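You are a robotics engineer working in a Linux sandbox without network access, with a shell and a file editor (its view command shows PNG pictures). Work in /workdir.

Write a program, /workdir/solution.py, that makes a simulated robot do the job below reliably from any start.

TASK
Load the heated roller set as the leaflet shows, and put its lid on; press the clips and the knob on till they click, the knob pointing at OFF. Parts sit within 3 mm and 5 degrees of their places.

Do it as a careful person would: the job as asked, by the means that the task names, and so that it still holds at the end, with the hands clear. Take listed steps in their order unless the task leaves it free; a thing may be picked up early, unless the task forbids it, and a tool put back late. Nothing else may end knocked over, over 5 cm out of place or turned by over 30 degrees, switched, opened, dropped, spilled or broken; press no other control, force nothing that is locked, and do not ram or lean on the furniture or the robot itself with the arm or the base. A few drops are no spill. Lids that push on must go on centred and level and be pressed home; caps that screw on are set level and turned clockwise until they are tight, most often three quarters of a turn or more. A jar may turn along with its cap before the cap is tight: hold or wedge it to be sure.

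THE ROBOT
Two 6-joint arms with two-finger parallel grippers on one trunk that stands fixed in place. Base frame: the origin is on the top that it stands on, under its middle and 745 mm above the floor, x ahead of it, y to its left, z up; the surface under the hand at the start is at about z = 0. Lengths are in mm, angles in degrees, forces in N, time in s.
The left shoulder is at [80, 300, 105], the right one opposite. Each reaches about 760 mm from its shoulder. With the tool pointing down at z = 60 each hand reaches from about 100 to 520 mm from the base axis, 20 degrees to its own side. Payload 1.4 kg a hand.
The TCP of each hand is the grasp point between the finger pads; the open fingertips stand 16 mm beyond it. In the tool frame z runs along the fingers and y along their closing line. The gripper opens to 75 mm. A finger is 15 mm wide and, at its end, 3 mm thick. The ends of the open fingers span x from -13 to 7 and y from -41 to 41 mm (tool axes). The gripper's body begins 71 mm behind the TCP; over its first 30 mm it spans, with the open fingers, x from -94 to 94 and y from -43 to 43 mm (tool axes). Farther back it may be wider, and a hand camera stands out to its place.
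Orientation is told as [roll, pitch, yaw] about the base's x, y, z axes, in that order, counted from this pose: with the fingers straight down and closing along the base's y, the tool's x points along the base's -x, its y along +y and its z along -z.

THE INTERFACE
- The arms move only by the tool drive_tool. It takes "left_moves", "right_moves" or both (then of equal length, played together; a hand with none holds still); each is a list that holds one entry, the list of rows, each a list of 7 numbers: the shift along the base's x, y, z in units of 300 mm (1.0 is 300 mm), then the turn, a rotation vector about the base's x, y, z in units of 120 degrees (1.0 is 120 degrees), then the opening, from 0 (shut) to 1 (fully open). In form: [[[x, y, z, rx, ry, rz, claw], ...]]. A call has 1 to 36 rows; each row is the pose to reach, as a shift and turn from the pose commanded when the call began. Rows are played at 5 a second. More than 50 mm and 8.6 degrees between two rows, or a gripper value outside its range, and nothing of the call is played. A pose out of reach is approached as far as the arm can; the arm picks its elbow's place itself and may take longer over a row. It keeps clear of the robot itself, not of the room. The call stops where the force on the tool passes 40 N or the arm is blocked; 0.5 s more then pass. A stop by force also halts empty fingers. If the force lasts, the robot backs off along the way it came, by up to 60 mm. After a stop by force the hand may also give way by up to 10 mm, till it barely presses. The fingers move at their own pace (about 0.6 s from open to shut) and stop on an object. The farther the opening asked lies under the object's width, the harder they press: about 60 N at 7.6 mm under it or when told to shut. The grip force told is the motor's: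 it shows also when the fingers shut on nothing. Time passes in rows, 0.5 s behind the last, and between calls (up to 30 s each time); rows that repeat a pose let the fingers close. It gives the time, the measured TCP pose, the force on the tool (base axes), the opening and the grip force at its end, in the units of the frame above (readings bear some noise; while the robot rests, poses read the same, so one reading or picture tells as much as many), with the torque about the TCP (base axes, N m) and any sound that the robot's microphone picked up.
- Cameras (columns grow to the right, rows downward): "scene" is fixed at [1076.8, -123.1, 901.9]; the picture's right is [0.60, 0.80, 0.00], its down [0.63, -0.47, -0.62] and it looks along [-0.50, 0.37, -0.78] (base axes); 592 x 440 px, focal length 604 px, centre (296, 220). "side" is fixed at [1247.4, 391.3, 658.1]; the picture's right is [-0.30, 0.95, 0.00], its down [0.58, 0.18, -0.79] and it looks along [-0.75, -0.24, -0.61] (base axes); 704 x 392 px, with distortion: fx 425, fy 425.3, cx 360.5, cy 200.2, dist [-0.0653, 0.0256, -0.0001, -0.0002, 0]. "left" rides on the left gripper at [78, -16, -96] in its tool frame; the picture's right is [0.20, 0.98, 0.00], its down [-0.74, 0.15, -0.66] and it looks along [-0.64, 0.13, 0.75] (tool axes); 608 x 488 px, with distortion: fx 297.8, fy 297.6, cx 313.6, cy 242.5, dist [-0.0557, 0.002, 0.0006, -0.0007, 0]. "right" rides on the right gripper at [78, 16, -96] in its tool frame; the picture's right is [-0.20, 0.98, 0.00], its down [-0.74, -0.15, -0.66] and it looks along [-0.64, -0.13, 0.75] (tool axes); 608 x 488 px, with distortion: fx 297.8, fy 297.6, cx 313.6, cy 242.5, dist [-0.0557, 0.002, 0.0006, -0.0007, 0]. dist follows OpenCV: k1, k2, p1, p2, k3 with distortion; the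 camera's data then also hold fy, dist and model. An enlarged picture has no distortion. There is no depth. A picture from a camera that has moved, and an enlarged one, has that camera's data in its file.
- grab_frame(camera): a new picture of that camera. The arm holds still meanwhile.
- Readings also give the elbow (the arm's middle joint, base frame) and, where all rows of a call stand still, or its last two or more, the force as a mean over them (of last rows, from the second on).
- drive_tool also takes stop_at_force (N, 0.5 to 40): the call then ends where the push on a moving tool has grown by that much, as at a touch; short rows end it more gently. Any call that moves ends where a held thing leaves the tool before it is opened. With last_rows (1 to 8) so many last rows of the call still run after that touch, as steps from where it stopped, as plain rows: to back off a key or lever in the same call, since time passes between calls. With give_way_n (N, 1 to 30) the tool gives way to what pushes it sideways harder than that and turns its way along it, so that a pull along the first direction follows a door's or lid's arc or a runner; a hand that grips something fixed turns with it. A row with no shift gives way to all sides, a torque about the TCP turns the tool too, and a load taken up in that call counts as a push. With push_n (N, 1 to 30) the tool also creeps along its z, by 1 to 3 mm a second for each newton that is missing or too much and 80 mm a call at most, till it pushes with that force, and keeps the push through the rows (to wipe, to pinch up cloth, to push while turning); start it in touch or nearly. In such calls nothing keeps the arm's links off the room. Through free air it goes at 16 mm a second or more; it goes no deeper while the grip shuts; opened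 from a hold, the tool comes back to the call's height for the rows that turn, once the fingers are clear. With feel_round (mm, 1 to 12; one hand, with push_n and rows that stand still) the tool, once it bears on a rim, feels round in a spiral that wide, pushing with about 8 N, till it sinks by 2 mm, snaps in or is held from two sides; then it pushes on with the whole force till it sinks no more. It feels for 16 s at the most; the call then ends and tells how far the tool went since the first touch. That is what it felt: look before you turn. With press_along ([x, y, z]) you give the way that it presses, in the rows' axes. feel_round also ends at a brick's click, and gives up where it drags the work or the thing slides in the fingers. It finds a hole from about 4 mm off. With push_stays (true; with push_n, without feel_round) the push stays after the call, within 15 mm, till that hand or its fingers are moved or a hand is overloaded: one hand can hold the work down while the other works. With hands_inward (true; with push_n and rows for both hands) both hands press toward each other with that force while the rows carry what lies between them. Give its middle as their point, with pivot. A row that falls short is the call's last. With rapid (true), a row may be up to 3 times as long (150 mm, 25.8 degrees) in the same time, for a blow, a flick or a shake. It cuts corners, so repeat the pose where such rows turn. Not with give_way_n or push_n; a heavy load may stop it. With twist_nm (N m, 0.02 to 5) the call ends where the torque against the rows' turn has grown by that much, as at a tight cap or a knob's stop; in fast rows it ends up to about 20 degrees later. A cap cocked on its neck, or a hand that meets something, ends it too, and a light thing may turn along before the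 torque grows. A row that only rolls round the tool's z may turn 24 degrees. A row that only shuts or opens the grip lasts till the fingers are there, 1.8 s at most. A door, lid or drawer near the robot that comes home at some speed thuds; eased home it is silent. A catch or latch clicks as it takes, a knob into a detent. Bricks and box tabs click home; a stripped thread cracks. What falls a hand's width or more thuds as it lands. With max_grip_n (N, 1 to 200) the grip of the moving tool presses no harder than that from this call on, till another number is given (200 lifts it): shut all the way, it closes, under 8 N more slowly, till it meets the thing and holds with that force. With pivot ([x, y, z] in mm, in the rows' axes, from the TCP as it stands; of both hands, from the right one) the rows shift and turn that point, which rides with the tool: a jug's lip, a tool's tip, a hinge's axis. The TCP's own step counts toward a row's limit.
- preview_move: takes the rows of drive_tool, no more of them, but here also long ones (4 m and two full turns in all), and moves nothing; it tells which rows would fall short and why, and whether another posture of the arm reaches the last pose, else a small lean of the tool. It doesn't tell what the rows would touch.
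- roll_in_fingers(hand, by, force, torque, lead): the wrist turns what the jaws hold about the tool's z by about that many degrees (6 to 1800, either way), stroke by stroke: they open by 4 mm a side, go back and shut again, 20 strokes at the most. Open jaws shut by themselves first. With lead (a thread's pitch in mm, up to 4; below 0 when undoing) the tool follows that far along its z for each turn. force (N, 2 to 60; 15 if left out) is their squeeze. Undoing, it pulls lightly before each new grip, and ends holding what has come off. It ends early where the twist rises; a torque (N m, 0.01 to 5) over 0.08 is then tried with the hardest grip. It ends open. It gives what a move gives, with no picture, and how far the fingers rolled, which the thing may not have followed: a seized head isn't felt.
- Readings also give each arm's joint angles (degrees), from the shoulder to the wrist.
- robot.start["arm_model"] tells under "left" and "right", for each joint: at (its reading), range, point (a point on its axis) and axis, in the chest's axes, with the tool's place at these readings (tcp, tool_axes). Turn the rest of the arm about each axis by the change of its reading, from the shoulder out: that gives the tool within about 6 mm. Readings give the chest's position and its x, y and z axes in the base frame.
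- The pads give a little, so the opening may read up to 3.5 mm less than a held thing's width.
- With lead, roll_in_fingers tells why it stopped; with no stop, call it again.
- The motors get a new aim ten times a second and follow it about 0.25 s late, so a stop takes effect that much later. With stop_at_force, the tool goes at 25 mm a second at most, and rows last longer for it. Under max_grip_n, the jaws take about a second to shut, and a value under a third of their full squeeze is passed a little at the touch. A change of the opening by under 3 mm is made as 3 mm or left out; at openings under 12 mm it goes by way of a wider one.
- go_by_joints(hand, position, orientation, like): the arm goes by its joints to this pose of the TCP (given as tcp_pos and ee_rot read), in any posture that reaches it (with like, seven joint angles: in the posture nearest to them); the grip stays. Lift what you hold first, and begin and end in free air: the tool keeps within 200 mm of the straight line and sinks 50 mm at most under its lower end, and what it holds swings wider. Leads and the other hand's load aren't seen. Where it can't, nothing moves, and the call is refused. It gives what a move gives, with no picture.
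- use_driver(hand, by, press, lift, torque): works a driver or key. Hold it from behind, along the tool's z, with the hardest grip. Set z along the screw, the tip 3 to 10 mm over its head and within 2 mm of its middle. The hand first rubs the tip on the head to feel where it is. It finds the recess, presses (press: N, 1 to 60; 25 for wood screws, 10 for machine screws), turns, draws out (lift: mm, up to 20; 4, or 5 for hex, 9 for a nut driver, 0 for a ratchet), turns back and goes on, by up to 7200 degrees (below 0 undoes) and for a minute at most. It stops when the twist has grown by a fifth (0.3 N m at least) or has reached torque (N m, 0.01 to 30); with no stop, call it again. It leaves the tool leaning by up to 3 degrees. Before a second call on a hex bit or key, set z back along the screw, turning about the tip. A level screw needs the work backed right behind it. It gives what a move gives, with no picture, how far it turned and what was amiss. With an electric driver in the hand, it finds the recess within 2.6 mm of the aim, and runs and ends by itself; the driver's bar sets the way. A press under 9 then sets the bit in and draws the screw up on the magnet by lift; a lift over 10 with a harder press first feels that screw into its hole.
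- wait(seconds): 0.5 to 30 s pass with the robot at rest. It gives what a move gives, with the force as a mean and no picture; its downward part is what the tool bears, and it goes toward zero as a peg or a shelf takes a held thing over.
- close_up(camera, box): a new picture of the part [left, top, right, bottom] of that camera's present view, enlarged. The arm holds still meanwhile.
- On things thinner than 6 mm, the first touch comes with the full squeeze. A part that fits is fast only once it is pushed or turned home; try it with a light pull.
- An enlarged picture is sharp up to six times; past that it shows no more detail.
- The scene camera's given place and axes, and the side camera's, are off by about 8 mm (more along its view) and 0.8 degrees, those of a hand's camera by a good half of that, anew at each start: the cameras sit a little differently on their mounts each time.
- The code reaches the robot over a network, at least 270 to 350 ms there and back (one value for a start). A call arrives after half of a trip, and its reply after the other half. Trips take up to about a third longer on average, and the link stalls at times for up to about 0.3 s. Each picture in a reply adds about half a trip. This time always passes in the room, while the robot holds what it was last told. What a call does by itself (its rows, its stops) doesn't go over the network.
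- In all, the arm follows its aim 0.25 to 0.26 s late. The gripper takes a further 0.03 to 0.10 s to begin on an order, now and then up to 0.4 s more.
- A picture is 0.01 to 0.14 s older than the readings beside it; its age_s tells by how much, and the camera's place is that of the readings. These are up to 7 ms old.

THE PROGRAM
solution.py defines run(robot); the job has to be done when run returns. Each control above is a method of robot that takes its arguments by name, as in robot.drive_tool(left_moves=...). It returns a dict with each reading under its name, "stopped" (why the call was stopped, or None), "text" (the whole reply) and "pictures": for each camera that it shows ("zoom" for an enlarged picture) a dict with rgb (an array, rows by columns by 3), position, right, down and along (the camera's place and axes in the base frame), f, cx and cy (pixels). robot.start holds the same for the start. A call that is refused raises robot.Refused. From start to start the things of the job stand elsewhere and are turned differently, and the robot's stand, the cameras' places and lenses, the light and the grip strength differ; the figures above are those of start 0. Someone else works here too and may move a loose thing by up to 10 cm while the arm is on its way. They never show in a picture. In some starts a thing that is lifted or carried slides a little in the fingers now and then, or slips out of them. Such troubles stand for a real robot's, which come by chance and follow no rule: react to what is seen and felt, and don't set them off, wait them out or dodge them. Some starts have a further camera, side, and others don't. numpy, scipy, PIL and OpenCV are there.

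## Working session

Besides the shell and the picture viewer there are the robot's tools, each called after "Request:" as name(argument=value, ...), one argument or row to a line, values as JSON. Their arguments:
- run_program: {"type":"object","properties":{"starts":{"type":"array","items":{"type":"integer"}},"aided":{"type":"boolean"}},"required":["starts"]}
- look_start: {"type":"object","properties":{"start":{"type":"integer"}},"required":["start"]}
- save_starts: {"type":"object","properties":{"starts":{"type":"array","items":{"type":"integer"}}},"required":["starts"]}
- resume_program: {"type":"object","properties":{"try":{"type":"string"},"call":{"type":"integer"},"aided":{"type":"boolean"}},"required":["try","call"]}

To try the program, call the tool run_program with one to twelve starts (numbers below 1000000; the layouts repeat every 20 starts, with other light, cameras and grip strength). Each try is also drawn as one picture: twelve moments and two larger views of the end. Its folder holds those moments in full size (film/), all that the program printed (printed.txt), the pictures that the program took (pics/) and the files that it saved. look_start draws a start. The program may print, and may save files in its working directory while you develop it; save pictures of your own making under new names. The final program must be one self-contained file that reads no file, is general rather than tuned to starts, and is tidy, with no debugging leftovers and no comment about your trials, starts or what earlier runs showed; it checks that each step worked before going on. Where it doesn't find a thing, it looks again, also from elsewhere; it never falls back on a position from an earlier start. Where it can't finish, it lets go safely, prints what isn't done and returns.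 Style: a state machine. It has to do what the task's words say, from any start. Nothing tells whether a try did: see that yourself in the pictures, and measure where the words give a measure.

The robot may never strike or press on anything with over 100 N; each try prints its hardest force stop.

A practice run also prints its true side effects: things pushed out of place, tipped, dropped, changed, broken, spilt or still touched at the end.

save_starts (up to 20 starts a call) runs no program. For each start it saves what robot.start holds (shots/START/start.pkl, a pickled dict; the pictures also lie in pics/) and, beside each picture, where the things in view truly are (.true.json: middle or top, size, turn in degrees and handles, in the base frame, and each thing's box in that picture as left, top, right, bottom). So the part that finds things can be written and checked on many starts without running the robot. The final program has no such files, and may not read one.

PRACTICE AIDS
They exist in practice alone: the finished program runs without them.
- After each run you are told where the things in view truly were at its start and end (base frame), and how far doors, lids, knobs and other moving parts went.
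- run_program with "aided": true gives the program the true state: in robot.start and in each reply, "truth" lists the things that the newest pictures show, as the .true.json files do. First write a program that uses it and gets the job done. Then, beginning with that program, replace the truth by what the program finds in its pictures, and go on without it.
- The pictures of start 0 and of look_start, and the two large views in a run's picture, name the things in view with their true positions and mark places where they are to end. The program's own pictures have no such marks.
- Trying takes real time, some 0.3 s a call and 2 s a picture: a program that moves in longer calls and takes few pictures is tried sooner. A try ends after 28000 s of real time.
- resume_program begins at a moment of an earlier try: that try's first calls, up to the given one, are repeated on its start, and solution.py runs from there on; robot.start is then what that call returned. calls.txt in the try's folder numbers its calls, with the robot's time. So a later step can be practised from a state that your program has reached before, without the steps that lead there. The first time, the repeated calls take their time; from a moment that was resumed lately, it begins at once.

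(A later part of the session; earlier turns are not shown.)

Request:
run_program(
  starts=[15],
  aided=true,
)

```text
start 15: the program ran to its end; ended at 71 s after 47 calls; force stops 0; side effects: none; picture: runs/009_start15/film.png
truly, at the start (base frame, mm): roller heater middle [550.0, 142.0, 53.0], turned 180.0 degrees; large roller middle [345.0, 282.0, 40.0], turned -180.0 degrees; large roller middle [279.0, 216.0, 40.0], turned 180.0 degrees; large roller middle [213.0, 150.0, 40.0], turned 180.0 degrees; roller lid middle [825.0, 182.0, 57.0], turned -90.0 degrees; large roller middle [345.0, 84.0, 40.0], turned 180.0 degrees; medium roller middle [279.0, 282.0, 40.0], turned -180.0 degrees; medium roller middle [213.0, 216.0, 40.0], turned 180.0 degrees; medium roller middle [345.0, 150.0, 40.0], turned 180.0 degrees; medium roller middle [279.0, 84.0, 40.0], turned 180.0 degrees; small roller middle [213.0, 282.0, 40.0], turned -180.0 degrees; small roller middle [345.0, 216.0, 40.0], turned 180.0 degrees; small roller middle [279.0, 150.0, 40.0], turned 180.0 degrees; small roller middle [213.0, 84.0, 40.0], turned 180.0 degrees; roller clip middle [670.0, 287.0, 27.0], turned -175.0 degrees; roller clip middle [610.0, 287.0, 27.0], turned 172.0 degrees
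truly, at the end (base frame, mm): roller heater middle [540.0, 142.0, 53.0], turned 179.0 degrees; large roller middle [345.0, 282.0, 40.0], turned -180.0 degrees; large roller middle [279.0, 216.0, 40.0], turned 180.0 degrees; large roller middle [213.0, 150.0, 40.0], turned 180.0 degrees; roller lid middle [828.0, 229.0, 57.0], turned -89.0 degrees; large roller middle [345.0, 84.0, 40.0], turned 180.0 degrees; medium roller middle [279.0, 282.0, 40.0], turned -180.0 degrees; medium roller middle [213.0, 216.0, 40.0], turned 180.0 degrees; medium roller middle [345.0, 150.0, 40.0], turned 180.0 degrees; medium roller middle [279.0, 84.0, 40.0], turned 180.0 degrees; small roller middle [213.0, 282.0, 40.0], turned -180.0 degrees; small roller middle [345.0, 216.0, 40.0], turned 180.0 degrees; small roller middle [279.0, 150.0, 40.0], turned 180.0 degrees; small roller middle [213.0, 84.0, 40.0], turned 180.0 degrees; roller clip middle [670.0, 287.0, 27.0], turned -175.0 degrees; roller clip middle [610.0, 287.0, 27.0], turned 172.0 degrees
3.6] rot [-0.1, -65.0, -7.5] t 31.5
    [('roller heater', [550.0, 142.0, 53.0], 180.0, 0), ('roller lid', [828.0, 229.0, 57.0], -89.0, 0)]
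   line [737.5 270.9 150.9] got [740.6 271.2 166.2] F [-1.0, 0.3, 0.3] rot [0.7, -67.2, -8.2] t 34.4
   line [560. 200. 170.] got [560.7 198.7 172. ] F [-2.0, -0.1, -1.0] rot [0.0, -45.6, -15.3] t 37.2
   line [455. 120. 130.] got [456.8 119.2 131.8] F [-2.0, 0.7, -2.9] rot [-0.1, -18.6, -24.1] t 39.7
   line [458. 120.  74.] got [457.  120.2  75.3] F [-1.1, -0.4, -0.7] rot [0.0, -18.4, -24.3] t 42.2
   line [457.  120.2  75.3] got [455.5 120.4  72.9] F [-1.4, 1.0, 0.8] rot [0.1, -17.9, -24.4] t 44.0
[-0.1  1.   0.5  0.9  0.   0. ]
   line [455.5 120.4  72.9] got [453.6 121.   69.8] F [-3.5, 2.5, 6.4] rot [0.1, -17.1, -24.5] t 45.8
[-0.   2.3  1.8  1.5 -0.   0.1]
   line [453.6 121.   69.8] got [452.1 121.1  67.9] F [-4.8, 3.5, 16.8] rot [0.0, -17.3, -24.5] t 47.6
[-0.   6.   2.8  4.   0.1  0. ]
   line [452.1 121.1  67.9] got [448.8 121.8  60.9] F [0.8, -1.1, 26.1] rot [-0.1, -15.9, -24.6] t 49.4
[-0.1  7.8  5.4  4.8  0.1  0. ]
   line [448.8 121.8  60.9] got [454.  120.5  71. ] F [0.1, 0.8, 1.1] rot [0.1, -17.8, -24.5] t 51.2
   line [454.  120.5 131. ] got [457.6 119.7 135.5] F [3.7, -0.7, 2.5] rot [0.1, -19.0, -24.5] t 53.2
   line [500. 142. 150.] got [498.4 141.6 149.4] F [3.4, -1.9, 1.4] rot [0.0, -29.5, -15.2] t 55.2
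   line [509. 142. 115.] got [507.9 143.  111.7] F [1.3, -0.5, 0.7] rot [0.1, -28.7, -15.4] t 56.9
   line [509. 142.  88.] got [507.8 142.6  88.6] F [0.4, 0.3, -0.5] rot [0.1, -28.4, -15.2] t 59.1
grip t 60.8 p [507.3 140.5  88.8] rot [0.3, -28.5, -15.6] F [0.4, -2.7, -0.9] w 13.2 58.7 
   line [499.3 140.5  88.8] got [504.  138.7  88.4] F [6.3, -3.0, -0.8] rot [1.3, -29.4, -16.0] t 62.6
    [('roller heater', [550.0, 142.0, 53.0], 180.0, 0), ('roller lid', [828.0, 229.0, 57.0], -89.0, 0)]
   line [496.  138.7  88.4] got [500.7 136.3  88. ] F [7.0, -0.6, -0.8] rot [2.1, -30.3, -16.2] t 64.6
    [('roller heater', [548.0, 142.0, 53.0], 180.0, 0), ('roller lid', [828.0, 229.0, 57.0], -89.0, 0)]
   line [492.7 136.3  88. ] got [491.  135.8  87.2] F [12.6, 0.8, -0.4] rot [2.2, -30.0, -16.1] t 66.7
    [('roller heater', [540.0, 142.0, 53.0], 179.0, 0), ('roller lid', [828.0, 229.0, 57.0], -89.0, 0)]
   line [491.  135.8  87.2] got [486.6 134.3  91.7] F [2.6, -1.4, 2.1] rot [2.1, -29.1, -16.4] t 69.0
   line [486.6 134.3 151.7] got [489.1 132.5 158.3] F [-0.9, 0.1, -0.5] rot [1.9, -30.3, -16.4] t 70.8
```

```bash
cd /workdir && ls && cat runs/009_start15/printed.txt | tail -80 && ls runs/009_start15/pics runs/009_start15/film
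```

```text
V.pkl
V2.pkl
ba.py
ba2.py
dry.py
e1.py
e2.py
e3.py
e4.py
e5.py
e6.py
fitarm.py
geo.py
kin.py
mont.py
pics
runs
shots
solution.py
start0
trk.pkl
trk.py
v
vis0.py
xlib.py
   line [440. 190. 170.] got [439.5 188.7 169.8] F [-0.7, -0.1, -1.1] rot [-0.2, -20.2, -15.0] t 3.3
   line [380. 280. 170.] got [377.6 281.1 170.5] F [-4.7, -0.1, -4.5] rot [-0.2, -25.0, -72.2] t 13.4
   line [380. 280. 170.] got [380.6 279.  169.8] F [3.7, 0.2, 0.8] rot [-0.1, -24.7, 16.5] t 18.6
   line [700. 275. 150.] got [697.1 274.3 150.9] F [-0.2, 0.0, -0.4] rot [0.0, -62.6, -7.7] t 22.9
   line [752. 270. 120.] got [752.7 270.3 118.6] F [-3.5, 0.0, -2.1] rot [-0.5, -62.7, -7.2] t 24.7
   line [752. 270. 100.] got [754.5 270.5 104.2] F [2.6, -0.1, 0.0] rot [-0.3, -63.9, -7.4] t 27.0
   line [752. 270.  96.] got [755.3 270.3 100.6] F [-1.9, 0.2, 5.4] rot [-0.1, -64.9, -7.6] t 28.8
   line [735.3 270.3 100.6] got [737.5 270.9 100.9] F [2.8, 0.4, 3.6] rot [-0.1, -65.0, -7.5] t 31.5
    [('roller heater', [550.0, 142.0, 53.0], 180.0, 0), ('roller lid', [828.0, 229.0, 57.0], -89.0, 0)]
   line [737.5 270.9 150.9] got [740.6 271.2 166.2] F [-1.0, 0.3, 0.3] rot [0.7, -67.2, -8.2] t 34.4
   line [560. 200. 170.] got [560.7 198.7 172. ] F [-2.0, -0.1, -1.0] rot [0.0, -45.6, -15.3] t 37.2
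   line [455. 120. 130.] got [456.8 119.2 131.8] F [-2.0, 0.7, -2.9] rot [-0.1, -18.6, -24.1] t 39.7
   line [458. 120.  74.] got [457.  120.2  75.3] F [-1.1, -0.4, -0.7] rot [0.0, -18.4, -24.3] t 42.2
   line [457.  120.2  75.3] got [455.5 120.4  72.9] F [-1.4, 1.0, 0.8] rot [0.1, -17.9, -24.4] t 44.0
[-0.1  1.   0.5  0.9  0.   0. ]
   line [455.5 120.4  72.9] got [453.6 121.   69.8] F [-3.5, 2.5, 6.4] rot [0.1, -17.1, -24.5] t 45.8
[-0.   2.3  1.8  1.5 -0.   0.1]
   line [453.6 121.   69.8] got [452.1 121.1  67.9] F [-4.8, 3.5, 16.8] rot [0.0, -17.3, -24.5] t 47.6
[-0.   6.   2.8  4.   0.1  0. ]
   line [452.1 121.1  67.9] got [448.8 121.8  60.9] F [0.8, -1.1, 26.1] rot [-0.1, -15.9, -24.6] t 49.4
[-0.1  7.8  5.4  4.8  0.1  0. ]
   line [448.8 121.8  60.9] got [454.  120.5  71. ] F [0.1, 0.8, 1.1] rot [0.1, -17.8, -24.5] t 51.2
   line [454.  120.5 131. ] got [457.6 119.7 135.5] F [3.7, -0.7, 2.5] rot [0.1, -19.0, -24.5] t 53.2
   line [500. 142. 150.] got [498.4 141.6 149.4] F [3.4, -1.9, 1.4] rot [0.0, -29.5, -15.2] t 55.2
   line [509. 142. 115.] got [507.9 143.  111.7] F [1.3, -0.5, 0.7] rot [0.1, -28.7, -15.4] t 56.9
   line [509. 142.  88.] got [507.8 142.6  88.6] F [0.4, 0.3, -0.5] rot [0.1, -28.4, -15.2] t 59.1
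grip t 60.8 p [507.3 140.5  88.8] rot [0.3, -28.5, -15.6] F [0.4, -2.7, -0.9] w 13.2 58.7 
   line [499.3 140.5  88.8] got [504.  138.7  88.4] F [6.3, -3.0, -0.8] rot [1.3, -29.4, -16.0] t 62.6
    [('roller heater', [550.0, 142.0, 53.0], 180.0, 0), ('roller lid', [828.0, 229.0, 57.0], -89.0, 0)]
   line [496.  138.7  88.4] got [500.7 136.3  88. ] F [7.0, -0.6, -0.8] rot [2.1, -30.3, -16.2] t 64.6
    [('roller heater', [548.0, 142.0, 53.0], 180.0, 0), ('roller lid', [828.0, 229.0, 57.0], -89.0, 0)]
   line [492.7 136.3  88. ] got [491.  135.8  87.2] F [12.6, 0.8, -0.4] rot [2.2, -30.0, -16.1] t 66.7
    [('roller heater', [540.0, 142.0, 53.0], 179.0, 0), ('roller lid', [828.0, 229.0, 57.0], -89.0, 0)]
   line [491.  135.8  87.2] got [486.6 134.3  91.7] F [2.6, -1.4, 2.1] rot [2.1, -29.1, -16.4] t 69.0
   line [486.6 134.3 151.7] got [489.1 132.5 158.3] F [-0.9, 0.1, -0.5] rot [1.9, -30.3, -16.4] t 70.8
runs/009_start15/film:
00_0s.png
01_6s.png
02_13s.png
03_19s.png
04_25s.png
05_31s.png
06_44s.png
07_49s.png
08_55s.png
09_61s.png
10_67s.png
11_71s.png

runs/009_start15/pics:
000_left.json
000_left.png
000_right.json
000_right.png
000_scene.json
000_scene.png
000_side.json
000_side.png
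004_zoom.json
004_zoom.png
007_zoom.json
007_zoom.png
009_zoom.json
009_zoom.png
011_zoom.json
011_zoom.png
014_zoom.json
014_zoom.png
017_zoom.json
017_zoom.png
021_left.json
021_left.png
024_zoom.json
024_zoom.png
027_side.json
027_side.png
028_zoom.json
028_zoom.png
045_left.json
045_left.png
047_left.json
047_left.png
051_side.json
051_side.png
053_side.json
053_side.png
056_side.json
056_side.png
```

```bash
cd /workdir && cat geo.py kin.py xlib.py e3.py e5.py e6.py
```

```text
import numpy as np, cv2, json
def camof(p):
    if isinstance(p,str):
        d=json.load(open(p[:-4]+'.json')); d['bgr']=cv2.imread(p); p=d
    return p
def Rc(c): return np.array([c['right'],c['down'],c['along']],float)
def K(c): return np.array([[c['f'],0,c['cx']],[0,c.get('fy',c['f']),c['cy']],[0,0,1.]])
def proj(c,P):
    P=np.atleast_2d(np.array(P,float)); Q=(P-np.array(c['position']))@Rc(c).T
    d=np.array(c.get('dist',[0]*5),float)
    return cv2.projectPoints(Q,np.zeros(3),np.zeros(3),K(c),d)[0][:,0]
def ray(c,uv):
    uv=np.atleast_2d(np.array(uv,float))
    n=cv2.undistortPoints(uv[:,None],K(c),np.array(c.get('dist',[0]*5),float))[:,0]
    return np.c_[n,np.ones(len(n))]@Rc(c)
def onz(c,uv,z):
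    r=ray(c,uv); o=np.array(c['position']); return o+r*((z-o[2])/r[:,2])[:,None]
import numpy as np, pickle
from scipy.spatial.transform import Rotation as Ro
S=pickle.load(open('/workdir/shots/0/start.pkl','rb'))
def rot(axis,deg):
    a=np.array(axis,float); a/=np.linalg.norm(a); return Ro.from_rotvec(a*np.radians(deg)).as_matrix()
class Arm:
    def __init__(s,m,chest=(0,0,105.1)):
        ix=[0,1,3,4,5,6]
        s.at=np.array(m['at'])[ix]; s.rng=np.array(m['range'])[ix]
        s.pt=np.array(m['point'])[ix]+chest; s.ax=np.array(m['axis'])[ix]
        s.tcp=np.array(m['tcp'])+chest; s.R=np.array(m['tool_axes']).T
    def fk(s,q,full=False):
        R=np.eye(3);t=np.zeros(3);P=[];A=[]
        for i in range(6):
            P.append(R@s.pt[i]+t);A.append(R@s.ax[i])
            r=rot(s.ax[i],q[i]-s.at[i]); t=t+R@(s.pt[i]-r@s.pt[i]); R=R@r
        p=R@s.tcp+t;Rt=R@s.R
        return (p,Rt,np.array(P),np.array(A)) if full else (p,Rt)
    def jac(s,q):
        p,R,P,A=s.fk(q,True); return np.vstack([np.cross(A,p-P).T,A.T])
    def ik(s,p,R,q=None,it=60):
        q=np.array(s.at if q is None else q,float)
        for k in range(it):
            p0,R0,P,A=s.fk(q,True)
            e=np.r_[p-p0,200*Ro.from_matrix(R@R0.T).as_rotvec()]
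            if np.linalg.norm(e)<0.05: break
            J=np.vstack([np.cross(A,p0-P).T,200*A.T])
            d=np.linalg.solve(J.T@J+30*np.eye(6),J.T@e); d=np.degrees(d); d*=min(1,20/np.abs(d).max())
            q=np.clip(q+d,s.rng[:,0],s.rng[:,1])
        return q,np.linalg.norm(e)
L=Arm(S['arm_model']['left']);Rr=Arm(S['arm_model']['right'])
R0=np.diag([-1.,1,-1])
def tool(az,tilt,roll=0):
    "fingers lean by tilt toward azimuth az; camera below for tilt>0"
    return rot([0,0,1],az)@rot([0,1,0],-tilt)@R0@rot([0,0,1],roll)
import numpy as np, cv2, pickle, time
from scipy.spatial.transform import Rotation as Ro
np.set_printoptions(precision=1,suppress=True,linewidth=200)
R0=np.diag([-1.,1,-1])
def rot(axis,deg):
    a=np.array(axis,float); a/=np.linalg.norm(a); return Ro.from_rotvec(a*np.radians(deg)).as_matrix()
def tool(az,tilt,roll=0): return rot([0,0,1],az)@rot([0,1,0],-tilt)@R0@rot([0,0,1],roll)
class X:
    def __init__(s,robot):
        s.r=robot; s.log=[]; s.take(robot.start,'start'); s.g=s.last['left_gripper_width']/75; s.g=min(1,s.g)
    def take(s,r,tag):
        if 'left_tcp_pos' in r:
            s.last=r; s.p=np.array(r['left_tcp_pos']); s.R=Ro.from_euler('xyz',r['left_ee_rot'],degrees=True).as_matrix()@R0
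        d={k:v for k,v in r.items() if k!='pictures'}; d['tag']=tag; d['pics']=list(r.get('pictures',{})); d['wall']=time.time()
        s.log.append(d); pickle.dump(s.log,open('log.pkl','wb')); return r
    def rel(s,d=(0,0,0),rv=(0,0,0),g=None,step=30,astep=6,hold=0,tag='',**kw):
        d=np.array(d,float); rv=np.array(rv,float)
        if g is not None: s.g=g
        n=int(max(1,np.ceil(np.linalg.norm(d)/step),np.ceil(np.linalg.norm(rv)/astep)))
        rows=[[*(d*k/n/300),*(rv*k/n/120),s.g] for k in range(1,n+1)]; rows+=[rows[-1]]*hold
        r=s.take(s.r.drive_tool(left_moves=[[[float(v) for v in w] for w in rows]],**kw),(tag,d,rv,s.g)); 
        return r
    def go(s,p,R=None,**kw):
        rv=np.zeros(3) if R is None else Ro.from_matrix(R@s.R.T).as_rotvec(degrees=True)
        return s.rel(np.array(p)-s.p,rv,**kw)
    def show(s,t=''):
        r=s.last; print(t,'t',r['time'],'p',s.p,'rot',r['left_ee_rot'],'F',r['left_contact_force'],'w',r['left_gripper_width'],r['left_finger_force'],r['stopped'] or '')
    def grab(s,c='left'): return s.take(s.r.grab_frame(camera=c),'grab')['pictures'][c]
    def zoom(s,cam,P,size):
        c=s.r.start['pictures'][cam]; R=np.array([c['right'],c['down'],c['along']]); q=R@(np.array(P,float)-c['position'])
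        uv=np.array([c['cx']+c['f']*q[0]/q[2],c['cy']+c['f']*q[1]/q[2]]); h=size/2*c['f']/q[2]; H,W=c['rgb'].shape[:2]
        b=[max(0,uv[0]-h),max(0,uv[1]-h*H/W),min(W,uv[0]+h),min(H,uv[1]+h*H/W)]
        try: return s.take(s.r.close_up(camera=cam,box=[int(v) for v in b]),'zoom')
        except s.r.Refused as e: print(e)
class Arm:
    def __init__(s,m,chest):
        ix=[0,1,3,4,5,6]
        s.at=np.array(m['at'])[ix]; s.rng=np.array(m['range'])[ix]
        s.pt=np.array(m['point'])[ix]+chest; s.ax=np.array(m['axis'])[ix]
        s.tcp=np.array(m['tcp'])+chest; s.R=np.array(m['tool_axes']).T
    def fk(s,q,full=False):
        R=np.eye(3);t=np.zeros(3);P=[];A=[]
        for i in range(6):
            P.append(R@s.pt[i]+t);A.append(R@s.ax[i])
            r=rot(s.ax[i],q[i]-s.at[i]); t=t+R@(s.pt[i]-r@s.pt[i]); R=R@r
        p=R@s.tcp+t;Rt=R@s.R
        return (p,Rt,np.array(P),np.array(A)) if full else (p,Rt)
    def ik(s,p,R,q=None,it=60):
        q=np.array(s.at if q is None else q,float)
        for k in range(it):
            p0,R0_,P,A=s.fk(q,True)
            e=np.r_[p-p0,200*Ro.from_matrix(R@R0_.T).as_rotvec()]
            if np.linalg.norm(e)<0.02: break
            J=np.vstack([np.cross(A,p0-P).T,200*A.T])
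            d=np.linalg.solve(J.T@J+30*np.eye(6),J.T@e); d=np.degrees(d); d*=min(1,20/np.abs(d).max())
            q=np.clip(q+d,s.rng[:,0],s.rng[:,1])
        return q,np.linalg.norm(e)
class J(X):
    def begin(s):
        s.arm=Arm(s.r.start['arm_model']['left'],np.array([0,0,105.]))
        p=np.array([400,290,170.]); R=tool(0,20)
        r=s.take(s.r.go_by_joints(hand='left',position=list(p),orientation=[0,-20,0]),'gbj')
        s.cp,s.cR=p,R; s.c,_=s.arm.ik(p,R); s.log[-1]['c']=s.c.copy()
    def q(s): return np.array(s.last['left_joint angles'])[[0,1,3,4,5,6]]
    def play(s,cs,g=None,tag='',**kw):
        if g is not None: s.g=g
        rows=[]; full=[]; prev=s.c
        for c in cs: full+=s.path(np.array(c,float),47,8.3,prev); prev=np.array(c,float)
        for c in full:
            p,R=s.arm.fk(c)
            rows.append([float(v) for v in [*((p-s.cp)/300),*(Ro.from_matrix(R@s.cR.T).as_rotvec(degrees=True)/120),s.g]])
        r=s.take(s.r.drive_tool(left_moves=[rows],**kw),tag)
        s.cp,s.cR,s.c=p,R,np.array(cs[-1],float); s.log[-1]['c']=s.c.copy()
        if r['stopped']: print(tag,r['stopped'])
        return r
    def path(s,c,step=35,astep=6,c0=None):
        c0=s.c if c0 is None else c0
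        p0,Ra=s.arm.fk(c0); p,R=s.arm.fk(c)
        n=int(max(1,np.ceil(np.linalg.norm(p-p0)/step),np.ceil(np.degrees(Ro.from_matrix(R@Ra.T).magnitude())/astep)))
        return [c0+(c-c0)*k/n for k in range(1,n+1)]
    def to(s,p,R,**kw):
        c,e=s.arm.ik(np.array(p,float),R,s.c); assert e<1,(p,e)
        return s.play(s.path(c),**kw)
UP=np.array([.55,1.35,1.0,1.5,1.15,.9]); DN=np.array([.55,1.9,1.5,1.5,1.15,.9]); KP=np.array([80,80,80,10,10,10.])
class K(J):
    def jac(s,q):
        p,R,P,A=s.arm.fk(q,True); return np.vstack([np.cross(A,p-P).T,A.T])
    def line(s,p,R=None,step=25,F=None,hold=1,relax=True,**kw):
        q=s.q().astype(float); p0,Ra=s.arm.fk(q); R=Ra if R is None else R; p=np.array(p,float); rv=Ro.from_matrix(R@Ra.T).as_rotvec()
        n=int(max(1,np.ceil(np.linalg.norm(p-p0)/step),np.ceil(np.degrees(np.linalg.norm(rv))/5))); cs=[]; o=np.zeros(6)
        for k in range(1,n+1):
            q1,e=s.arm.ik(p0+(p-p0)*k/n,Ro.from_rotvec(rv*k/n).as_matrix()@Ra,q); assert e<1,(p,e)
            d=q1-q; o=np.where(d>.03,UP,np.where(d<-.03,-DN,o)); q=q1
            f=0 if F is None else np.degrees(s.jac(q)[:3].T@F/1000/KP)
            cs.append(q+o+f)
        cs+=[cs[-1]]*hold
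        if relax: cs.append(q+f+(UP-DN)/2)
        r=s.play(cs,**kw); print('   line',p,'got',s.p,'F',r['left_contact_force'],'rot',r['left_ee_rot'],'t',r['time']); return r
def tr(x,names=('roller lid','roller heater')):
    x.grab('side')
    print('   ',[(t['name'],t['centre'],t['yaw'],t['tilt']) for t in x.last_truth() if t['name'] in names])
K.last_truth=lambda s:s.log[-1].get('truth',[])
def run(robot):
    x=K(robot); x.begin()
    x.line([470,190,170],tool(-15,10))  if 0 else None
    x.line([440,190,170],tool(-15,20))
    for g in (1,.66,.33,0):
        x.play([x.c],g=g); x.take(robot.close_up(camera='left',box=[100,100,520,436]),'z')
    x.line([380,280,170],tool(-73,25),g=1); x.zoom('side',x.p+[0,20,60],420)
    x.line([380,280,170],tool(17,25),g=1); x.zoom('side',x.p+[0,0,60],420)
    x.line([700,275,150],tool(-8,63),g=0); x.line([752,270,120]); x.grab()
    x.line([752,270,100],step=7); x.line([752,270,96],step=7,F=np.array([0,0,-5.])); x.zoom('side',[750,270,90],300)
    p=x.p.copy()
    x.line(p+[-20,0,0],step=4,F=np.array([0,0,-5.])); tr(x)
    x.zoom('side',[750,270,90],300)
    x.line(x.p+[0,0,50])
    x.line([560,200,170],tool(-15,45)); x.line([455,120,130],tool(-24,18),g=0); x.line([458,120,74],step=10)
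    for f in (5,10,20,30):
        x.line(x.p,F=np.array([0,0,-f*1.]),hold=3); print(x.c-x.q())
    x.line(x.p); x.line(x.p+[0,0,60])
    x.line([500,142,150],tool(-15,30),g=.5); x.line([509,142,115]); x.grab(); x.line([509,142,88],step=10); x.grab()
    x.play([x.c],g=0); x.show('grip')
    for f in (5,10,15):
        x.line(x.p+[-8,0,0],step=4,F=np.array([-f,0,0.])); tr(x)
        if x.p[0]<492: break
    x.line(x.p,g=.5); x.line(x.p+[0,0,60])
```

```bash
cd /workdir && cat vis0.py ba.py dry.py mont.py
```

```text
import numpy as np, cv2
from scipy.spatial.transform import Rotation as Ro
from scipy.ndimage import map_coordinates
class View:
    def __init__(s,c):
        s.rgb=(c['rgb'] if 'rgb' in c else c['bgr'][:,:,::-1]).astype(np.float32)
        s.f=np.array([c['f'],c.get('fy',c['f'])]); s.c=np.array([c['cx'],c['cy']]); s.d=np.array(c.get('dist',[0]*5),float)
        s.R=Ro.from_matrix(np.array([c['right'],c['down'],c['along']]).T).as_matrix(); s.p=np.array(c['position'],float); s.R0=s.R.copy(); s.p0=s.p.copy()
        s.h,s.w=s.rgb.shape[:2]
    def px(s,P,R=None,p=None):
        Q=(P-(s.p if p is None else p))@(s.R if R is None else R); z=np.maximum(Q[:,2],1); x=Q[:,0]/z;y=Q[:,1]/z
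        r=np.minimum(x*x+y*y,3); k=1+s.d[0]*r+s.d[1]*r*r
        return np.c_[x*k+2*s.d[2]*x*y+s.d[3]*(r+2*x*x),y*k+s.d[2]*(r+2*y*y)+2*s.d[3]*x*y]*s.f+s.c-HALF
    def at(s,uv,img=None):
        img=s.rgb if img is None else img
        uv=uv.astype(np.float32); sh=uv.shape[:-1]; uv=uv.reshape(len(uv),-1,2)
        return cv2.remap(img,uv[...,0],uv[...,1],cv2.INTER_LINEAR,borderMode=cv2.BORDER_REPLICATE).reshape(sh+img.shape[2:])
HALF=0.5
def feats(c):
    r,g,b=c[...,0],c[...,1],c[...,2]; t=r+g+b+30
    return np.stack([3*(b-g)/t,2*(r-g)/t,2.4*(g-r)/t,np.log(t)*.7,-np.log(t)*.7],-1)
PUR,PINK,TEAL,BRIGHT,DARK,ANY=range(6)
def find(v,uv,n,kind,reach,floor=.07):
    "returns offset along n (outward) and strength"
    S=np.arange(-reach-3,reach+4); t=np.c_[-n[:,1],n[:,0]]
    prof=sum(v.at(uv[:,None]+S[None,:,None]*n[:,None]+k*t[:,None]) for k in(-1,0,1))/3
    F=feats(prof); D=F[:,:-2]-F[:,2:]
    D=np.concatenate([D,np.linalg.norm(D[...,:4],axis=-1,keepdims=True)],-1)
    D=D[np.arange(len(uv)),:,kind][:,2:-2]; s=S[3:-3]
    sc=D*(1-.5*(s/(reach+.5))**2); i=sc.argmax(1); a=np.arange(len(uv)); st=D[a,i]
    w=prof[a[:,None],i[:,None]+np.arange(7)]
    A=w[:,:2].mean(1);B=w[:,5:].mean(1); u=((w-B[:,None])*(A-B)[:,None]).sum(-1)/(((A-B)**2).sum(-1)[:,None]+1e-6)
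    off=s[i]+np.clip(np.clip(u[:,1:6],-.2,1.2).sum(1)-2.5,-1.5,1.5)
    return off,np.where(st>floor,st,0)
def circle(c,r,n,kind):
    a=np.linspace(0,2*np.pi,n,endpoint=False); o=np.c_[np.cos(a),np.sin(a),0*a]
    return np.array(c)+r*o,np.c_[-o[:,1],o[:,0],0*a],o,np.full(n,kind)
def sides(c,r,z0,z1,n,kind,eye):
    d=eye[:2]-np.array(c[:2]); L=np.linalg.norm(d); a=np.arctan2(d[1],d[0])+np.array([1,-1])*np.arccos(min(1,r/L))
    o=np.repeat(np.c_[np.cos(a),np.sin(a),[0,0]],n,0); P=o*r+[c[0],c[1],0]; P[:,2]=np.tile(np.linspace(z0,z1,n),2)
    return P,np.tile([0,0,1.],(2*n,1)),o,np.full(2*n,kind)
def line(a,b,out,n,kind):
    a=np.array(a,float);b=np.array(b,float)
    return np.linspace(a,b,n),np.tile((b-a)/np.linalg.norm(b-a),(n,1)),np.tile(np.array(out,float),(n,1)),np.full(n,kind)
def cat(L): return [np.concatenate(x) for x in zip(*L)]
def hidden(P,eye,cyl):
    "cyl rows x y r z0 z1"
    d=eye-P; o=P[:,None,:2]-cyl[None,:,:2]; a=(d[:,:2]**2).sum(1)[:,None]+1e-9; b=(o*d[:,None,:2]).sum(-1); c=(o**2).sum(-1)-cyl[:,2]**2
    disc=b*b-a*c; sq=np.sqrt(np.maximum(disc,0)); t0=(-b-sq)/a;t1=(-b+sq)/a
    dz=np.where(abs(d[:,2])<1e-6,1e-6,d[:,2])[:,None]; u0=(cyl[:,3]-P[:,2:])/dz;u1=(cyl[:,4]-P[:,2:])/dz
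    lo=np.maximum(np.maximum(t0,np.minimum(u0,u1)),2/np.linalg.norm(d,axis=1)[:,None]); hi=np.minimum(np.minimum(t1,np.maximum(u0,u1)),1)
    return (disc>0)&(hi>lo)
def normals(v,P,T,O):
    uv=v.px(P); t=v.px(P+.1*T)-uv; n=np.c_[-t[:,1],t[:,0]]; n/=np.linalg.norm(n,axis=1,keepdims=True)+1e-12
    return uv,n*np.sign((n*(v.px(P+.1*O)-uv)).sum(1))[:,None]
from vis0 import *
from geo import camof
import glob,pickle,sys
from scipy.optimize import least_squares
np.set_printoptions(precision=2,suppress=True,linewidth=200)
G=dict(x0=-40,px=52,y0=0,py=52,zp=51.25,rr0=19.9,rr1=17,rr2=13.9,rp0=8,rp1=6.5,rp2=5,zt=96,ch=2,cx=-118,cy=72,cr=8.3,cz=51.4,dot=3)
RR=[16.5,13.5,10.5]
def model(g,eye):
    E=[];cyl=[];own=[]
    for j in range(3):
        for i in range(4):
            c=(g['x0']+i*g['px'],g['y0']+(j-1)*g['py']); r=g[f'rp{j}']; k=len(cyl)
            cyl.append([*c,r+.3,g['zp'],g['zt']])
            for e in (circle((*c,g['zp']),g[f'rr{j}'],28,j),sides(c,r,g['zp']+8,g['zt']-4,6,ANY,eye),circle((*c,g['zt']),r-g['ch'],10,ANY)):
                E.append(e); own+=[k if e[3][0]==ANY else -1]*len(e[0])
    for i in range(3):
        for j in range(4):
            c=(-205-66*i,-58+66*j); k=(j+i)%3; kk=len(cyl); cyl.append([*c,RR[k],9,71])
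            E.append(circle((*c,71),g['dot'],10,BRIGHT)); own+=[kk]*10
    E.append(circle((g['cx'],g['cy'],g['cz']),g['cr'],16,DARK)); own+=[-1]*16
    cyl.append([g['cx'],g['cy'],3.5,50,63])
    return cat(E),np.array(cyl),np.array(own)
GRIP=np.array([[0,488],[0,340],[30,330],[110,260],[215,172],[238,185],[205,405],[295,375],[365,380],[378,215],[400,200],[470,300],[555,400],[608,440],[608,488]])
def visible(v,g,hand):
    (P,T,O,K),cyl,own=model(g,v.p); H=hidden(P,v.p,cyl); H[np.arange(len(P))[own>=0],own[own>=0]]=False
    uv,n=normals(v,P,T,O); ok=~H.any(1)&(uv>4).all(1)&(uv<[v.w-5,v.h-5]).all(1)&((P-v.p)@v.R[:,2]>30)
    if hand:
        m=np.zeros((488,608),np.uint8); cv2.fillPoly(m,[GRIP],1); ok&=v.at(uv[:,None],m)[:,0]==0
    return P,uv,n,K,ok
def move(v,x): return Ro.from_rotvec(np.radians(x[3:])).as_matrix()@v.R,v.p+x[:3]
def coarse(v,g,hand,span):
    F=feats(cv2.GaussianBlur(v.rgb,(0,0),2))[...,:3]; F=np.clip((F-.18)/.15,0,1).astype(np.float32)
    P=[];K=[]
    (_,_,_,_),cyl,_=model(g,v.p)
    for j in range(3):
        for i in range(4):
            c=(g['x0']+i*g['px'],g['y0']+(j-1)*g['py'],g['zp']); P.append(circle(c,g[f'rr{j}']-4,10,0)[0]);K+=[j]*10
            P.append(circle(c,g[f'rr{j}']+4,10,0)[0]);K+=[j+3]*10
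    for i in range(3):
        for j in range(4):
            k=(i+j)%3;c=(-205-66*i,-58+66*j,71); P.append(circle(c,RR[k]-3,10,0)[0]);K+=[k]*10;P.append(circle(c,RR[k]+4,10,0)[0]);K+=[k+3]*10
    P=np.concatenate(P);K=np.array(K); ok=~hidden(P,v.p,cyl).any(1)&((P-v.p)@v.R[:,2]>30); P=P[ok];K=K[ok]
    if hand: cv2.fillPoly(F,[GRIP],(0,0,0))
    def sc(x):
        uv=v.px(P,*move(v,x)); ins=(uv>0).all(1)&(uv<[v.w,v.h]).all(1)
        f=v.at(uv[:,None],F)[np.arange(len(P)),0,K%3]; return (f*ins*np.where(K<3,1,-.7)).sum()-.5*((x/span)**2).sum()
    rng=np.random.default_rng(0); m=np.zeros(6);C=np.diag(span**2.)
    for it in range(9):
        X=rng.multivariate_normal(m,C,500 if it<2 else 150); s=np.array([sc(x) for x in X]); b=X[np.argsort(-s)[:20]]; m=b.mean(0);C=np.cov(b.T)*1.3+np.diag((span*.03)**2)
    v.R,v.p=move(v,m); return s.max()
def track(v,g,hand,reaches=(8,5,3,2,2)):
    for reach in reaches:
        P,uv,n,K,ok=visible(v,g,hand); P,uv,n,K=P[ok],uv[ok],n[ok],K[ok]
        if len(P)<20: return None
        off,st=find(v,uv,n,K,reach); k=(st>0)&((K!=ANY)|(reach<4)); P,n,t=P[k],n[k],(uv+off[:,None]*n)[k]
        if len(P)<20: return None
        f=lambda x:np.r_[((v.px(P,*move(v,x))-t)*n).sum(1),x/np.array([10,10,10,2,2,2])]
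        r=least_squares(f,np.zeros(6),loss='cauchy',f_scale=max(.5,reach/4),max_nfev=8); v.R,v.p=move(v,r.x)
    return len(P),np.median(abs(r.fun[:-6])),np.sqrt(np.diag(np.linalg.inv(r.jac.T@r.jac)))
def draw(v,g,hand,z=1):
    P,uv,n,K,ok=visible(v,g,hand); im=cv2.resize(v.rgb[:,:,::-1].astype(np.uint8),None,fx=z,fy=z)
    for u in uv[ok]: cv2.circle(im,tuple(np.round((u+.5)*z-.5).astype(int).tolist()),1,(0,255,255),-1)
    return im
def load(f,H):
    v=View(camof(f)); Rz=Ro.from_euler('z',-H[2],degrees=True).as_matrix(); v.p=Rz@(v.p-[H[0],H[1],0]);v.R=Rz@v.R; v.p0=v.p.copy();v.R0=v.R.copy(); return v
import pickle,runpy,numpy as np,os,sys
from kin import *
class Refused(Exception): pass
class Mock:
    Refused=Refused
    def __init__(s):
        s.start=pickle.load(open('/workdir/shots/15/start.pkl','rb')); s.start['truth']=[]; s.p=np.array(s.start['left_tcp_pos']); s.R=R0.copy(); s.t=0; s.q=L.at.copy(); s.n=0
    def rep(s,pic=None):
        d=dict(s.start); d['left_tcp_pos']=list(s.p); d['left_ee_rot']=list(Ro.from_matrix(s.R@R0.T).as_euler('xyz',degrees=True)); s.q,e=L.ik(s.p,s.R,s.q)
        if e>1: print('UNREACHABLE',s.p,e)
        d['left_joint angles']=list(np.insert(s.q,2,0)); d['time']=s.t; d['pictures']=dict(s.start['pictures'],zoom=s.start['pictures']['left']); return d
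    def drive_tool(s,left_moves,**k):
        r=np.array(left_moves[0]); assert 1<=len(r)<=36,len(r); pr=np.zeros(7)
        for w in r:
            assert np.linalg.norm(w[:3]-pr[:3])*300<=50 and (Ro.from_rotvec(w[3:6]*120,degrees=True)*Ro.from_rotvec(pr[3:6]*120,degrees=True).inv()).magnitude()<=np.radians(8.6) and 0<=w[6]<=1; pr=w
        s.p=s.p+w[:3]*300; s.R=Ro.from_rotvec(w[3:6]*120,degrees=True).as_matrix()@s.R; s.t+=len(r)*.2+.8; return s.rep()
    def go_by_joints(s,hand,position,orientation,**k):
        s.p=np.array(position,float); s.R=Ro.from_euler('xyz',orientation,degrees=True).as_matrix()@R0; return s.rep()
    def wait(s,seconds): s.t+=seconds; return s.rep()
    def grab_frame(s,camera): s.n+=1; return s.rep()
    def close_up(s,camera,box): s.n+=1; return s.rep()
os.makedirs('/tmp/dry',exist_ok=True); os.chdir('/tmp/dry'); m=Mock(); runpy.run_path('/workdir/solution.py')['run'](m); print('dry ok t',m.t,'pics',m.n)
import sys,cv2,numpy as np
def mont(out,files,cols=2,scale=1.0,label=True):
    ims=[cv2.imread(f) if isinstance(f,str) else f for f in files]
    if scale!=1: ims=[cv2.resize(i,None,fx=scale,fy=scale,interpolation=cv2.INTER_AREA if scale<1 else cv2.INTER_CUBIC) for i in ims]
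    h=max(i.shape[0] for i in ims);w=max(i.shape[1] for i in ims)
    rows=(len(ims)+cols-1)//cols
    M=np.zeros((rows*h,cols*w,3),np.uint8)
    for k,i in enumerate(ims):
        r,c=divmod(k,cols); M[r*h:r*h+i.shape[0],c*w:c*w+i.shape[1]]=i
        if label and isinstance(files[k],str): cv2.putText(M,files[k].split('/')[-1][:-4],(c*w+4,r*h+14),0,0.5,(0,255,255),1)
    cv2.imwrite(out,M)
if __name__=='__main__':
    mont(sys.argv[1],sys.argv[4:],int(sys.argv[2]),float(sys.argv[3]))
```

```bash
cd /workdir && P=runs/009_start15/pics && python3 mont.py v/m1.png 3 0.8 $P/004_zoom.png $P/011_zoom.png $P/014_zoom.png $P/017_zoom.png $P/021_left.png $P/024_zoom.png $P/028_zoom.png $P/045_left.png $P/047_left.png && cat runs/009_start15/calls.txt | cut -c1-150 | sed -n 15,32p; ls runs/004_start15/pics | head -50
```

```text
15 22.9 s drive_tool
16 24.7 s drive_tool
17 25.0 s grab_frame
18 27.0 s drive_tool
19 28.8 s drive_tool
20 29.1 s close_up
21 31.5 s drive_tool
22 31.8 s grab_frame
23 32.2 s close_up
24 34.4 s drive_tool
25 37.2 s drive_tool
26 39.7 s drive_tool
27 42.2 s drive_tool
28 44.0 s drive_tool
29 45.8 s drive_tool
30 47.6 s drive_tool
31 49.4 s drive_tool
32 51.2 s drive_tool
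000_left.json
000_left.png
000_right.json
000_right.png
000_scene.json
000_scene.png
000_side.json
000_side.png
001_zoom.json
001_zoom.png
002_zoom.json
002_zoom.png
003_zoom.json
003_zoom.png
004_zoom.json
004_zoom.png
005_zoom.json
005_zoom.png
006_zoom.json
006_zoom.png
007_zoom.json
007_zoom.png
008_zoom.json
008_zoom.png
009_zoom.json
009_zoom.png
010_zoom.json
010_zoom.png
011_zoom.json
011_zoom.png
012_zoom.json
012_zoom.png
014_zoom.json
014_zoom.png
015_zoom.json
015_zoom.png
016_zoom.json
016_zoom.png
017_zoom.json
017_zoom.png
018_zoom.json
018_zoom.png
019_zoom.json
019_zoom.png
020_zoom.json
020_zoom.png
021_zoom.json
021_zoom.png
```

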